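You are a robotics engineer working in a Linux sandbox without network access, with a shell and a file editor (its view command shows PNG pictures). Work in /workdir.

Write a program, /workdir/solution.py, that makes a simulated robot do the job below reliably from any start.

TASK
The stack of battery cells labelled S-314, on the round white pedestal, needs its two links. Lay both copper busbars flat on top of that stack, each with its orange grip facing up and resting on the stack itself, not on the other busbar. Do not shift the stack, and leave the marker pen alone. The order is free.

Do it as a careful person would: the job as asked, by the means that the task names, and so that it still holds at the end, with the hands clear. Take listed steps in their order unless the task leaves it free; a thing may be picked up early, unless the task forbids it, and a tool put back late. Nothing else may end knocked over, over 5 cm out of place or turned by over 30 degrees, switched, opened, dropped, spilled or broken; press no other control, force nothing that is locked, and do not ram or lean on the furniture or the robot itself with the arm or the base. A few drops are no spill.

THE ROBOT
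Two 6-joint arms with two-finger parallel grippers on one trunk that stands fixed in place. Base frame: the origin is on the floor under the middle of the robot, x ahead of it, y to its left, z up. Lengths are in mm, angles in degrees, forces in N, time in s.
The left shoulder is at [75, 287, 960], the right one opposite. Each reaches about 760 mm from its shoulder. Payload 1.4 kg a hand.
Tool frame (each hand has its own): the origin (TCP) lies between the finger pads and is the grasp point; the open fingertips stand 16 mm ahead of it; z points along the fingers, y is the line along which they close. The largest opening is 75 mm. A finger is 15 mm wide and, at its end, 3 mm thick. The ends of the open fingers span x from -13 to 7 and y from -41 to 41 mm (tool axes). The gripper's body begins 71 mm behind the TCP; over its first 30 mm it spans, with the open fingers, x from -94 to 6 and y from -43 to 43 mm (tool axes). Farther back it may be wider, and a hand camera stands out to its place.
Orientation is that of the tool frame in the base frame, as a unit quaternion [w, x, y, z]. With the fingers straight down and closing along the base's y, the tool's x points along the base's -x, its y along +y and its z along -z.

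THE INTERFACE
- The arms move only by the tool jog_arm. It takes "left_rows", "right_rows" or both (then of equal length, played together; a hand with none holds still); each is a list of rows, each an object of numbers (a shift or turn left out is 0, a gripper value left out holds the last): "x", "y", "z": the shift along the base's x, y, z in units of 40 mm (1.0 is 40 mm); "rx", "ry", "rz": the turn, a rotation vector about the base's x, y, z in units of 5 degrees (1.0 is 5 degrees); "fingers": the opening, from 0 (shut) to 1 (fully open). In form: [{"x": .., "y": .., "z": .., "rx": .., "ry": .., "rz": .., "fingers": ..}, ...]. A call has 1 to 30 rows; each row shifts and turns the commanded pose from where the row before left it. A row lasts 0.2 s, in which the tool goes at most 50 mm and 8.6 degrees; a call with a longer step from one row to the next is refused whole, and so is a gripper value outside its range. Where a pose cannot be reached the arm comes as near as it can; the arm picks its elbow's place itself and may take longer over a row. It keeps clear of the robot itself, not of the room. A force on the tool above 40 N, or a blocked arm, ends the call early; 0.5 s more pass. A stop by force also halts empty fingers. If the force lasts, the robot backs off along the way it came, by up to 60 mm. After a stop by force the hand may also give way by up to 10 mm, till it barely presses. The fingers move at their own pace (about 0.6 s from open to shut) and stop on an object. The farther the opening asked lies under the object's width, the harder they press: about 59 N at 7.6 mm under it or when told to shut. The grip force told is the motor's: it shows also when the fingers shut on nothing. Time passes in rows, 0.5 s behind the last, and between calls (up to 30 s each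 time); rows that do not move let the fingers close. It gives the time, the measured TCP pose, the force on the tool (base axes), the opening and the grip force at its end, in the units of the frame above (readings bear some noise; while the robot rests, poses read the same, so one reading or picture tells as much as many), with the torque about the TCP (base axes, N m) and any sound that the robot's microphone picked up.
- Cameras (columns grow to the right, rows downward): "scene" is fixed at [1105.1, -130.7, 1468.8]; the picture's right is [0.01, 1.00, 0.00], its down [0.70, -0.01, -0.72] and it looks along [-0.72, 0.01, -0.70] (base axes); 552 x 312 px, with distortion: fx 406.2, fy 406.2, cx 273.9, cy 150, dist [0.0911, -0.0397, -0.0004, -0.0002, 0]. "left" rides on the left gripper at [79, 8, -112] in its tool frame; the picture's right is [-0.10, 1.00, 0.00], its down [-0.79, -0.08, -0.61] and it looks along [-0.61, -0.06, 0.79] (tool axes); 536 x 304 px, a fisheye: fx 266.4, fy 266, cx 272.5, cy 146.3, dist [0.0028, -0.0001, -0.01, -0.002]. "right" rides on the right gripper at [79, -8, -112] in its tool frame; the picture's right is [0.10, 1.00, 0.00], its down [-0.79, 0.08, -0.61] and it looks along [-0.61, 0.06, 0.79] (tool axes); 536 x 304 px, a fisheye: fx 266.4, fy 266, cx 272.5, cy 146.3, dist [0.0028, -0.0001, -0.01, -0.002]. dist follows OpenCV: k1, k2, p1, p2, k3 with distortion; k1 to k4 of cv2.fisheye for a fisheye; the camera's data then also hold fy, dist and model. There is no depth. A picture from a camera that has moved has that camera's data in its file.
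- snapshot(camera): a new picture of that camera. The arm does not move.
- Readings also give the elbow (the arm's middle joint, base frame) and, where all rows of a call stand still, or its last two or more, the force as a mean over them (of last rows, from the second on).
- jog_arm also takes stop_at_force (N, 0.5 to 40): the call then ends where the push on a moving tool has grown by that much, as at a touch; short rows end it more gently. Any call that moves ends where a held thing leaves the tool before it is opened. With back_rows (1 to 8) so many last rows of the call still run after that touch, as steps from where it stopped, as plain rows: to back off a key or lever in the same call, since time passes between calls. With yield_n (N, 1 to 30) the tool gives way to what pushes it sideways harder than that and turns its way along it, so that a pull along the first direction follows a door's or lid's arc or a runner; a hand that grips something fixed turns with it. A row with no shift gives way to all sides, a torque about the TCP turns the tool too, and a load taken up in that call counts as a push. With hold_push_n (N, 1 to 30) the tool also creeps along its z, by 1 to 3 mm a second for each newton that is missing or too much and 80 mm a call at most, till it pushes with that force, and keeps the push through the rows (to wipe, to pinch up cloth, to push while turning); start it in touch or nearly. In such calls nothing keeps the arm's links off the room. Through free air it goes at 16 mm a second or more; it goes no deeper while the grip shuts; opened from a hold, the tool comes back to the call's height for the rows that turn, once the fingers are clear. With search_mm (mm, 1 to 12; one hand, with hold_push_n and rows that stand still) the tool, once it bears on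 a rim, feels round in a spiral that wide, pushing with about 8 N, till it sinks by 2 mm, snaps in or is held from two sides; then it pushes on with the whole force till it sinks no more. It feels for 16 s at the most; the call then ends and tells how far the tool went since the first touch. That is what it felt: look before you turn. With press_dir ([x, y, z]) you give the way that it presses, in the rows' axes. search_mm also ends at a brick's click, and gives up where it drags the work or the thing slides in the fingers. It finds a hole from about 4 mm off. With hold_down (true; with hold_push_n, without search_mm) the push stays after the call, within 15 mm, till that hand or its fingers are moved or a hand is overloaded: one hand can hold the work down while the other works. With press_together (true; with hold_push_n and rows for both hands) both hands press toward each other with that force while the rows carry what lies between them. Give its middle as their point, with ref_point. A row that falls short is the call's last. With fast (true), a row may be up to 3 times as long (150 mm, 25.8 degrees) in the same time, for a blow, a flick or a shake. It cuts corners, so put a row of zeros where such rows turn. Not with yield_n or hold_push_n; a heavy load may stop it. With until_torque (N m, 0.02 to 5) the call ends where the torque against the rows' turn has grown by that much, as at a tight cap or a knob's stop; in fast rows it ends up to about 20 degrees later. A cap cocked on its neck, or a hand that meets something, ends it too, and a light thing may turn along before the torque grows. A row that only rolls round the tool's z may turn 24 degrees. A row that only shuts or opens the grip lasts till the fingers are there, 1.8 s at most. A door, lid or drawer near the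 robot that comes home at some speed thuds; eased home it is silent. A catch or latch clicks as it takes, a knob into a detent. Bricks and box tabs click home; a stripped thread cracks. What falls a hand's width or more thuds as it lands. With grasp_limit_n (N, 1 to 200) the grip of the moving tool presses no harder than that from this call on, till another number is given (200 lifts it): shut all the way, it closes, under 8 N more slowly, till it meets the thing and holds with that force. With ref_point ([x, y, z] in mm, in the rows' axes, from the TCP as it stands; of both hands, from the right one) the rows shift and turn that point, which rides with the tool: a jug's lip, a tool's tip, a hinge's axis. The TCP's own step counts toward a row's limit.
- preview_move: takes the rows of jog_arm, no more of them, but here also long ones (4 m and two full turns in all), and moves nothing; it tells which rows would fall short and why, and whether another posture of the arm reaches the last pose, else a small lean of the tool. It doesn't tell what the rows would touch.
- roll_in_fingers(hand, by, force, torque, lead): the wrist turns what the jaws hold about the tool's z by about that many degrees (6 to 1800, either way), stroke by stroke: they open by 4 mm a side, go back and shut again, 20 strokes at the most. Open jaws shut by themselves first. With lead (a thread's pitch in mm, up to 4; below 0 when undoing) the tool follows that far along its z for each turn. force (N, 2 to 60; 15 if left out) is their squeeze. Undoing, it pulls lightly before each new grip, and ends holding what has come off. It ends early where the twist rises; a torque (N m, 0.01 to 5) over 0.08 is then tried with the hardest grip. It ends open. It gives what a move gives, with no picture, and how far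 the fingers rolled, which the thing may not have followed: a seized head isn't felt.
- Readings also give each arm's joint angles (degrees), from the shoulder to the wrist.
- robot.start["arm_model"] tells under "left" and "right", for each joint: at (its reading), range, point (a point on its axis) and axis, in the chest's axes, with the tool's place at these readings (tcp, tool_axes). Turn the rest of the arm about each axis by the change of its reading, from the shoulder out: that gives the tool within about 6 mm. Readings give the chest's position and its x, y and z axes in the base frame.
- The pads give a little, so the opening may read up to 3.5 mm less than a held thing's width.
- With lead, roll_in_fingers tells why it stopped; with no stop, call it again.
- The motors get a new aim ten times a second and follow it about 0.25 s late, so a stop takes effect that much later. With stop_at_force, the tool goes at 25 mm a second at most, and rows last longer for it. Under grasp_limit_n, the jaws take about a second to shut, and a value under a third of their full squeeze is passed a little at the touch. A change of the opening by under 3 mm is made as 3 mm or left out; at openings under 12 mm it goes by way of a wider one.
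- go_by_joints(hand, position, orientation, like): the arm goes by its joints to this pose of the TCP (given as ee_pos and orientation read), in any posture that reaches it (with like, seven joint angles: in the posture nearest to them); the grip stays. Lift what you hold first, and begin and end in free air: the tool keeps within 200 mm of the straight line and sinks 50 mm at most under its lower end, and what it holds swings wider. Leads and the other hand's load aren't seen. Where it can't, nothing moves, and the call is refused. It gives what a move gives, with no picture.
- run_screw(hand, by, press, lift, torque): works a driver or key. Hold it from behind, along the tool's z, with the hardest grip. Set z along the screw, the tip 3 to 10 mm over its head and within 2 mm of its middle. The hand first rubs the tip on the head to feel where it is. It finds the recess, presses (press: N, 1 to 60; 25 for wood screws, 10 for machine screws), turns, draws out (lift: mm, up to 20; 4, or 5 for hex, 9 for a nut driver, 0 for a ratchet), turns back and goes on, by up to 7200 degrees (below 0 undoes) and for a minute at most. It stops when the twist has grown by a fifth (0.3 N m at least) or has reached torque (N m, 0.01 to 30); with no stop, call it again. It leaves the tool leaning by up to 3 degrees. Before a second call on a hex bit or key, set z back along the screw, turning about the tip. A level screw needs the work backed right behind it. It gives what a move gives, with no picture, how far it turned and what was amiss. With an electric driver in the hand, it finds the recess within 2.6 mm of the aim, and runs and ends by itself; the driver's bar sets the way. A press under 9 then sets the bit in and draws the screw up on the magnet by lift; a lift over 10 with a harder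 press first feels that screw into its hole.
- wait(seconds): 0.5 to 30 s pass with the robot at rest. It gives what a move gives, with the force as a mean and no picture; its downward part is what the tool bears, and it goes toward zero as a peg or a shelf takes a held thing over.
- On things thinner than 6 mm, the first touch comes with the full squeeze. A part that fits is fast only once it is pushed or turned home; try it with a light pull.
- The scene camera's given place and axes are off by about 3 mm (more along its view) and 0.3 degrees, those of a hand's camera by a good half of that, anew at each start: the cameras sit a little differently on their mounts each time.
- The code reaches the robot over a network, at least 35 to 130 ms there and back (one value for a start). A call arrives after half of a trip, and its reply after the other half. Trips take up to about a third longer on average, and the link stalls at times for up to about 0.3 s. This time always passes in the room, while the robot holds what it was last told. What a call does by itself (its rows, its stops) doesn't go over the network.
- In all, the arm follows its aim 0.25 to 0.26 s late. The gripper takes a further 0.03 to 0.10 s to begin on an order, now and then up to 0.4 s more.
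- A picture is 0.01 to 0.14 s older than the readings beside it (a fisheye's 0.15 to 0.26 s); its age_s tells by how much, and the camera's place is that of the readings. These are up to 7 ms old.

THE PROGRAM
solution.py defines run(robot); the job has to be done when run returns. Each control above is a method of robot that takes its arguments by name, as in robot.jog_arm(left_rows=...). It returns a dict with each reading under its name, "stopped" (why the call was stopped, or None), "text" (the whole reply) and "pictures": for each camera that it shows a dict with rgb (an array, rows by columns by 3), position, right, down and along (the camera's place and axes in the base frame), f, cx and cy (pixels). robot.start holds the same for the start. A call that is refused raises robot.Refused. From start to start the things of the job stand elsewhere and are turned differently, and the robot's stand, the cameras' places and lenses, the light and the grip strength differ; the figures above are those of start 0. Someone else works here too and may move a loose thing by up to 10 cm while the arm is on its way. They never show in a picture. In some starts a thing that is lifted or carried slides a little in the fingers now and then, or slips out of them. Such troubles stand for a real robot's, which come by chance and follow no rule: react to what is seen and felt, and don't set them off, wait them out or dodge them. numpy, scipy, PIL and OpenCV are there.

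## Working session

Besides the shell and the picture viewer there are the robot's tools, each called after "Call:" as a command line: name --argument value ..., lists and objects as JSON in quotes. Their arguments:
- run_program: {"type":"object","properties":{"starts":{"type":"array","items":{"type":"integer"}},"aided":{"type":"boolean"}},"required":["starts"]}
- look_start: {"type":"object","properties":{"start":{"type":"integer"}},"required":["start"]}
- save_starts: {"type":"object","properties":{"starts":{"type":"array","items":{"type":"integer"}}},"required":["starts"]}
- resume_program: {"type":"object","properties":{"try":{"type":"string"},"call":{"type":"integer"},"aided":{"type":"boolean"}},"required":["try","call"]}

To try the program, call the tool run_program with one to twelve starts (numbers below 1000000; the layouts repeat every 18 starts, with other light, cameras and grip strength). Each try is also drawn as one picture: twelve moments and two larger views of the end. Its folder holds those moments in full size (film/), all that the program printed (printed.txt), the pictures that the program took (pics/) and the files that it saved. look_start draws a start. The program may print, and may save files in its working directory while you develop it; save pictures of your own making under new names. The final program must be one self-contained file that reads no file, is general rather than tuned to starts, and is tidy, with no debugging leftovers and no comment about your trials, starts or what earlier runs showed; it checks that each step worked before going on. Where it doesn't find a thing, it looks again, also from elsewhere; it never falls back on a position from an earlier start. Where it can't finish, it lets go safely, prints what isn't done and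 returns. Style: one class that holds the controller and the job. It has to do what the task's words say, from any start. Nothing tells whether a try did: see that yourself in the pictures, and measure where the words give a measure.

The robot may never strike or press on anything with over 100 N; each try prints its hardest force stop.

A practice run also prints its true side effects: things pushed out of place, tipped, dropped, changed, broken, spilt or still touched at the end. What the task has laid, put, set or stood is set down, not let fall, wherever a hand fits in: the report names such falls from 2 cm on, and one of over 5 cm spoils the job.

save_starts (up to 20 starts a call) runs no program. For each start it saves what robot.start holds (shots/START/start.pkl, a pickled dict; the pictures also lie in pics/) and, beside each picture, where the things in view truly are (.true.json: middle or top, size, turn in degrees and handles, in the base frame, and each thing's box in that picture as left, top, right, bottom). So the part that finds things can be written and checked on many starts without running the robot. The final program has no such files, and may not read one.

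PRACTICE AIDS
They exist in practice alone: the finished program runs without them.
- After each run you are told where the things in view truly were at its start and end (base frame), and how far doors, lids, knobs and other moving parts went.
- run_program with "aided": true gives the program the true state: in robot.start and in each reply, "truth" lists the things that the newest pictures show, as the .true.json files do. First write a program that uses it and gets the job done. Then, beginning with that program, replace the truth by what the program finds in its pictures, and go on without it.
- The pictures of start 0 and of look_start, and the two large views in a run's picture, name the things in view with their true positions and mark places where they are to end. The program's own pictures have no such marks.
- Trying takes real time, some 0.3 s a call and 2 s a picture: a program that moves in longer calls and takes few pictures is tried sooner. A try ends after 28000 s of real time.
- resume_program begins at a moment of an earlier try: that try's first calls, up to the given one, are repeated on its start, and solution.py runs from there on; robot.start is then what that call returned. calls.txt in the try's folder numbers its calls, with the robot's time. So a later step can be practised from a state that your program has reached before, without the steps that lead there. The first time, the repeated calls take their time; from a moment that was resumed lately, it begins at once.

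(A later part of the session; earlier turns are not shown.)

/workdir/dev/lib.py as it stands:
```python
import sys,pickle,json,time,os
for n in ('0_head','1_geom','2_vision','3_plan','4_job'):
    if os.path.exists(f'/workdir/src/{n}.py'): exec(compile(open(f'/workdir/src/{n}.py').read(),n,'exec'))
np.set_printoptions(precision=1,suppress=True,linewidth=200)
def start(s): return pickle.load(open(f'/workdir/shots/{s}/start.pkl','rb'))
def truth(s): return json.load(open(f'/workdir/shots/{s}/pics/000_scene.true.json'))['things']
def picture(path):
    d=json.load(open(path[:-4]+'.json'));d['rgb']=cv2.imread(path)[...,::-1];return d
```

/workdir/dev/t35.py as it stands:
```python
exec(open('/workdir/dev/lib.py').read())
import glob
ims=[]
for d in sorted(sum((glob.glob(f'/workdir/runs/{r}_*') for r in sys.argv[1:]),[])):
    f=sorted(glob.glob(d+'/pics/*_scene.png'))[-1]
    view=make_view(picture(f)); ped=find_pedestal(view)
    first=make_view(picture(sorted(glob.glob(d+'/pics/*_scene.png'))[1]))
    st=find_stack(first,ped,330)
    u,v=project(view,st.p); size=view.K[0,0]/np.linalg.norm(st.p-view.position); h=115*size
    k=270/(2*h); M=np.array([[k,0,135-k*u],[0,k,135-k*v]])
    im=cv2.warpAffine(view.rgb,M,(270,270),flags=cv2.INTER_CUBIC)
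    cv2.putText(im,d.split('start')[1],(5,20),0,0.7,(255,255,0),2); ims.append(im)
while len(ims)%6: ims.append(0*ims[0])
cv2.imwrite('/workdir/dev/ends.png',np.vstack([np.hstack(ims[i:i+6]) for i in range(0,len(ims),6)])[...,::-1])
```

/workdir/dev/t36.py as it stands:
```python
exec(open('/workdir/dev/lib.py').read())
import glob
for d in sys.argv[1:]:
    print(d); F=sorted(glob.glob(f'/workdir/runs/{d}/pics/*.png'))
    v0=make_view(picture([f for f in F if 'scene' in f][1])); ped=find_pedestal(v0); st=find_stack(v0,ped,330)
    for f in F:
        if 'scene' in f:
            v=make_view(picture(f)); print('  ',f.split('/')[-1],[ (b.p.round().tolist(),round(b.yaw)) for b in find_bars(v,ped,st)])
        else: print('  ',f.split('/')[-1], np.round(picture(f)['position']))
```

```bash
cd /workdir && python3 dev/t35.py 066 && grep -c "held thing left" runs/06[456]_*/printed.txt | grep -v ':0'; grep -h Setback runs/06[456]_*/printed.txt | sed 's/row [0-9]* ([a-z]* hand)/row/' | sort | uniq -c; grep -lE "has been moved|not where it was seen" runs/06[456]_*/printed.txt | wc -l; python3 dev/t36.py 066_start258 | grep scene | cut -c1-140
```

```text
runs/064_start236/printed.txt:2
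runs/065_start242/printed.txt:3
runs/065_start244/printed.txt:3
runs/065_start247/printed.txt:3
runs/065_start250/printed.txt:1
runs/066_start253/printed.txt:1
runs/066_start258/printed.txt:2
runs/066_start262/printed.txt:1
runs/066_start263/printed.txt:1
     16 Setback: something has been moved.
     17 Setback: stopped in row: the held thing left the tool; the commanded pose is now the measured one.
      3 Setback: the busbar is not where it was seen.
      4 Setback: the busbar lies another way up than it seemed from afar.
      1 Setback: the fingers did not close on the grip.
19
   000_scene.png [([472.0, -38.0, 770.0], -1), ([536.0, 58.0, 770.0], 85)]
   004_scene.png [([472.0, -38.0, 770.0], -2), ([536.0, 58.0, 770.0], 85)]
   005_scene.png [([472.0, -38.0, 770.0], -1), ([536.0, 58.0, 770.0], 85)]
   012_scene.png [([472.0, -38.0, 770.0], -2), ([536.0, 58.0, 770.0], 85)]
   029_scene.png [([472.0, -38.0, 770.0], -2), ([556.0, 56.0, 770.0], 87)]
   032_scene.png [([472.0, -38.0, 770.0], -1), ([556.0, 56.0, 770.0], 87)]
   050_scene.png [([472.0, -38.0, 770.0], -1), ([639.0, 152.0, 770.0], 90)]
   053_scene.png [([472.0, -38.0, 770.0], -2), ([639.0, 152.0, 770.0], 90)]
   070_scene.png [([671.0, -20.0, 864.0], 115), ([639.0, 152.0, 770.0], 90)]
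   078_scene.png [([698.0, -19.0, 864.0], 114), ([639.0, 152.0, 770.0], 90)]
   088_scene.png [([705.0, -21.0, 864.0], 119), ([639.0, 152.0, 770.0], 90)]
   093_scene.png [([711.0, -21.0, 864.0], 119), ([639.0, 152.0, 770.0], 90)]
   096_scene.png [([711.0, -21.0, 864.0], 119), ([639.0, 152.0, 770.0], 90)]
   100_scene.png [([711.0, -21.0, 864.0], 119), ([639.0, 152.0, 770.0], 90)]
   102_scene.png [([711.0, -21.0, 864.0], 119), ([639.0, 152.0, 770.0], 90)]
   108_scene.png [([711.0, -21.0, 864.0], 119), ([586.0, 165.0, 770.0], 91)]
   110_scene.png [([711.0, -21.0, 864.0], 119), ([586.0, 164.0, 770.0], 90)]
   113_scene.png [([711.0, -21.0, 864.0], 119), ([586.0, 165.0, 770.0], 91)]
   115_scene.png [([711.0, -21.0, 864.0], 119), ([586.0, 164.0, 770.0], 91)]
   121_scene.png [([711.0, -21.0, 864.0], 119), ([531.0, 178.0, 770.0], 90)]
   123_scene.png [([711.0, -21.0, 864.0], 119), ([532.0, 178.0, 770.0], 89)]
   126_scene.png [([711.0, -21.0, 864.0], 119), ([531.0, 178.0, 770.0], 90)]
   129_scene.png [([711.0, -21.0, 864.0], 119), ([531.0, 178.0, 770.0], 90)]
   154_scene.png [([711.0, -21.0, 864.0], 119), ([531.0, 178.0, 770.0], 90)]
   156_scene.png [([711.0, -21.0, 864.0], 119), ([532.0, 178.0, 770.0], 90)]
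   162_scene.png [([711.0, -21.0, 864.0], 119), ([468.0, 194.0, 770.0], 89)]
   164_scene.png [([711.0, -21.0, 864.0], 119), ([468.0, 194.0, 770.0], 92)]
   167_scene.png [([711.0, -21.0, 864.0], 119), ([467.0, 195.0, 770.0], 91)]
   170_scene.png [([711.0, -21.0, 864.0], 119), ([468.0, 194.0, 770.0], 89)]
   185_scene.png [([711.0, -21.0, 864.0], 119), ([394.0, 6.0, 770.0], 171)]
   188_scene.png [([711.0, -21.0, 864.0], 119)]
   204_scene.png [([711.0, -21.0, 864.0], 119), ([482.0, -8.0, 770.0], 147)]
   206_scene.png [([711.0, -21.0, 864.0], 119), ([483.0, -8.0, 770.0], 147)]
   228_scene.png [([711.0, -21.0, 864.0], -61), ([620.0, -43.0, 864.0], 121)]
   236_scene.png [([711.0, -21.0, 864.0], 119), ([666.0, -39.0, 864.0], 122)]
   240_scene.png [([711.0, -21.0, 864.0], 119), ([672.0, -39.0, 864.0], 121)]
```

View /workdir/dev/ends.png

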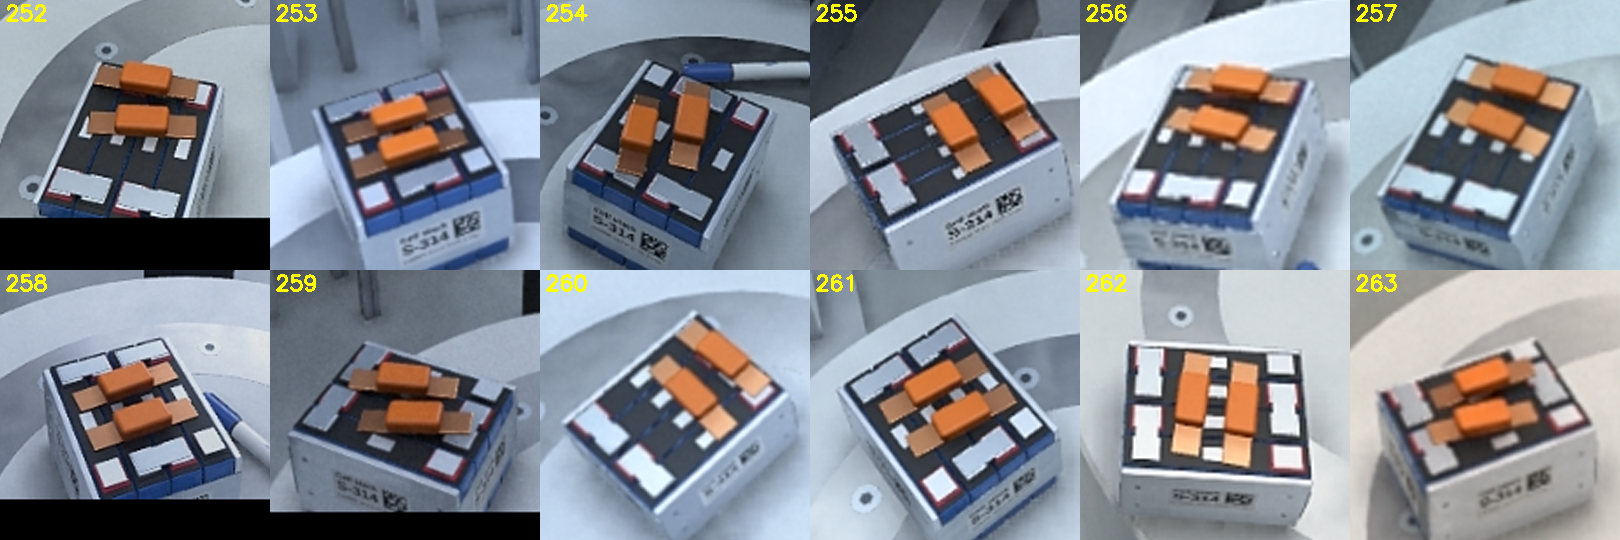

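View /workdir/runs/066_start258/film.png

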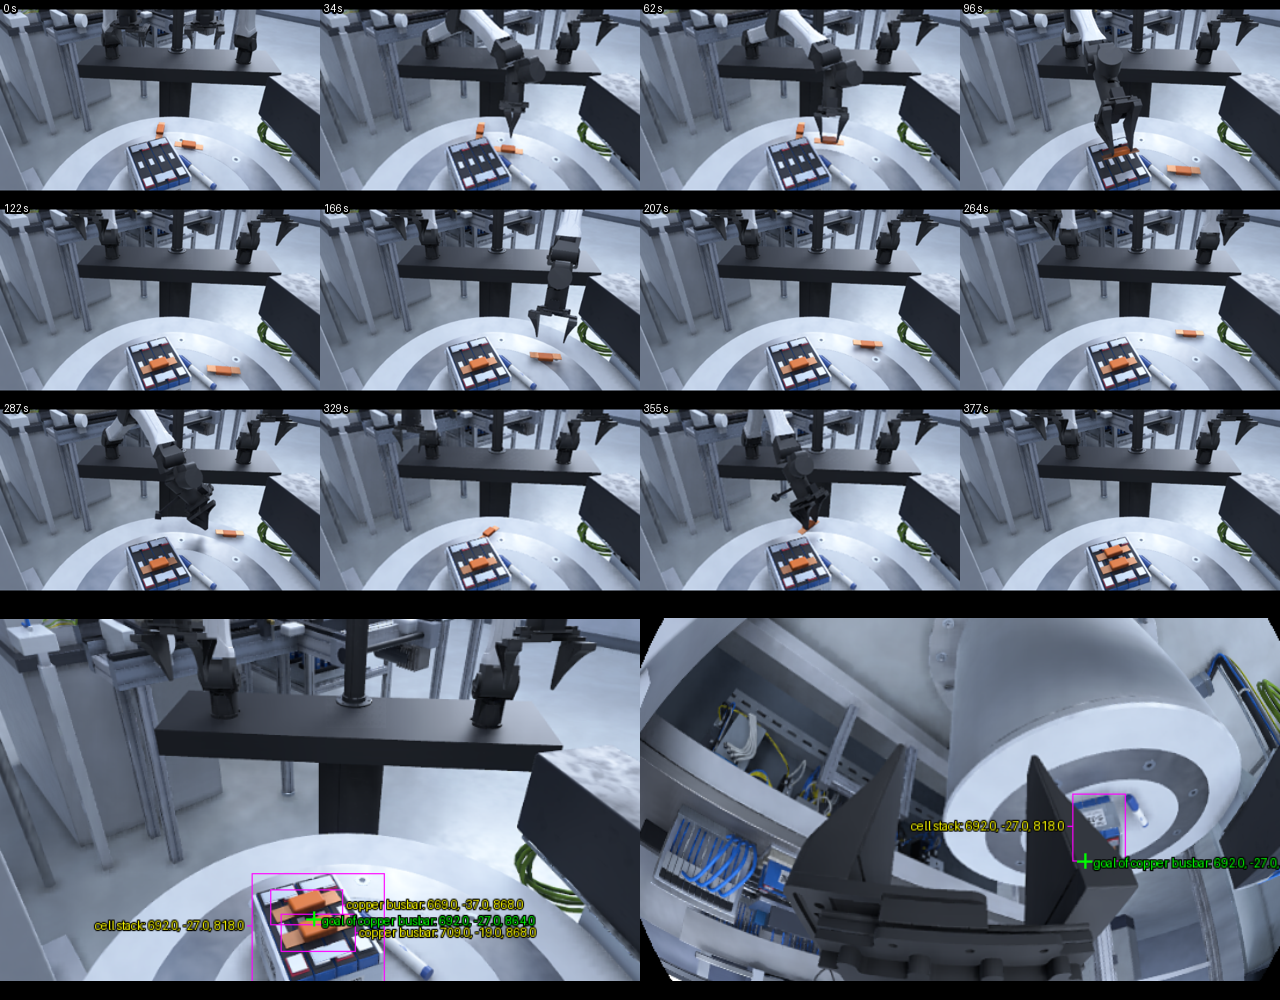

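```bash
cd /workdir && md5sum solution.py runs/064_start228/solution.py runs/066_start263/solution.py && grep -nE "open\(|truth|pickle|imwrite|development" solution.py; tail -4 solution.py
```

```text
1178d64804787b1ff06b38a80978c801  solution.py
1178d64804787b1ff06b38a80978c801  runs/064_start228/solution.py
1178d64804787b1ff06b38a80978c801  runs/066_start263/solution.py


def run(robot):
    BusbarJob(robot).work()
```

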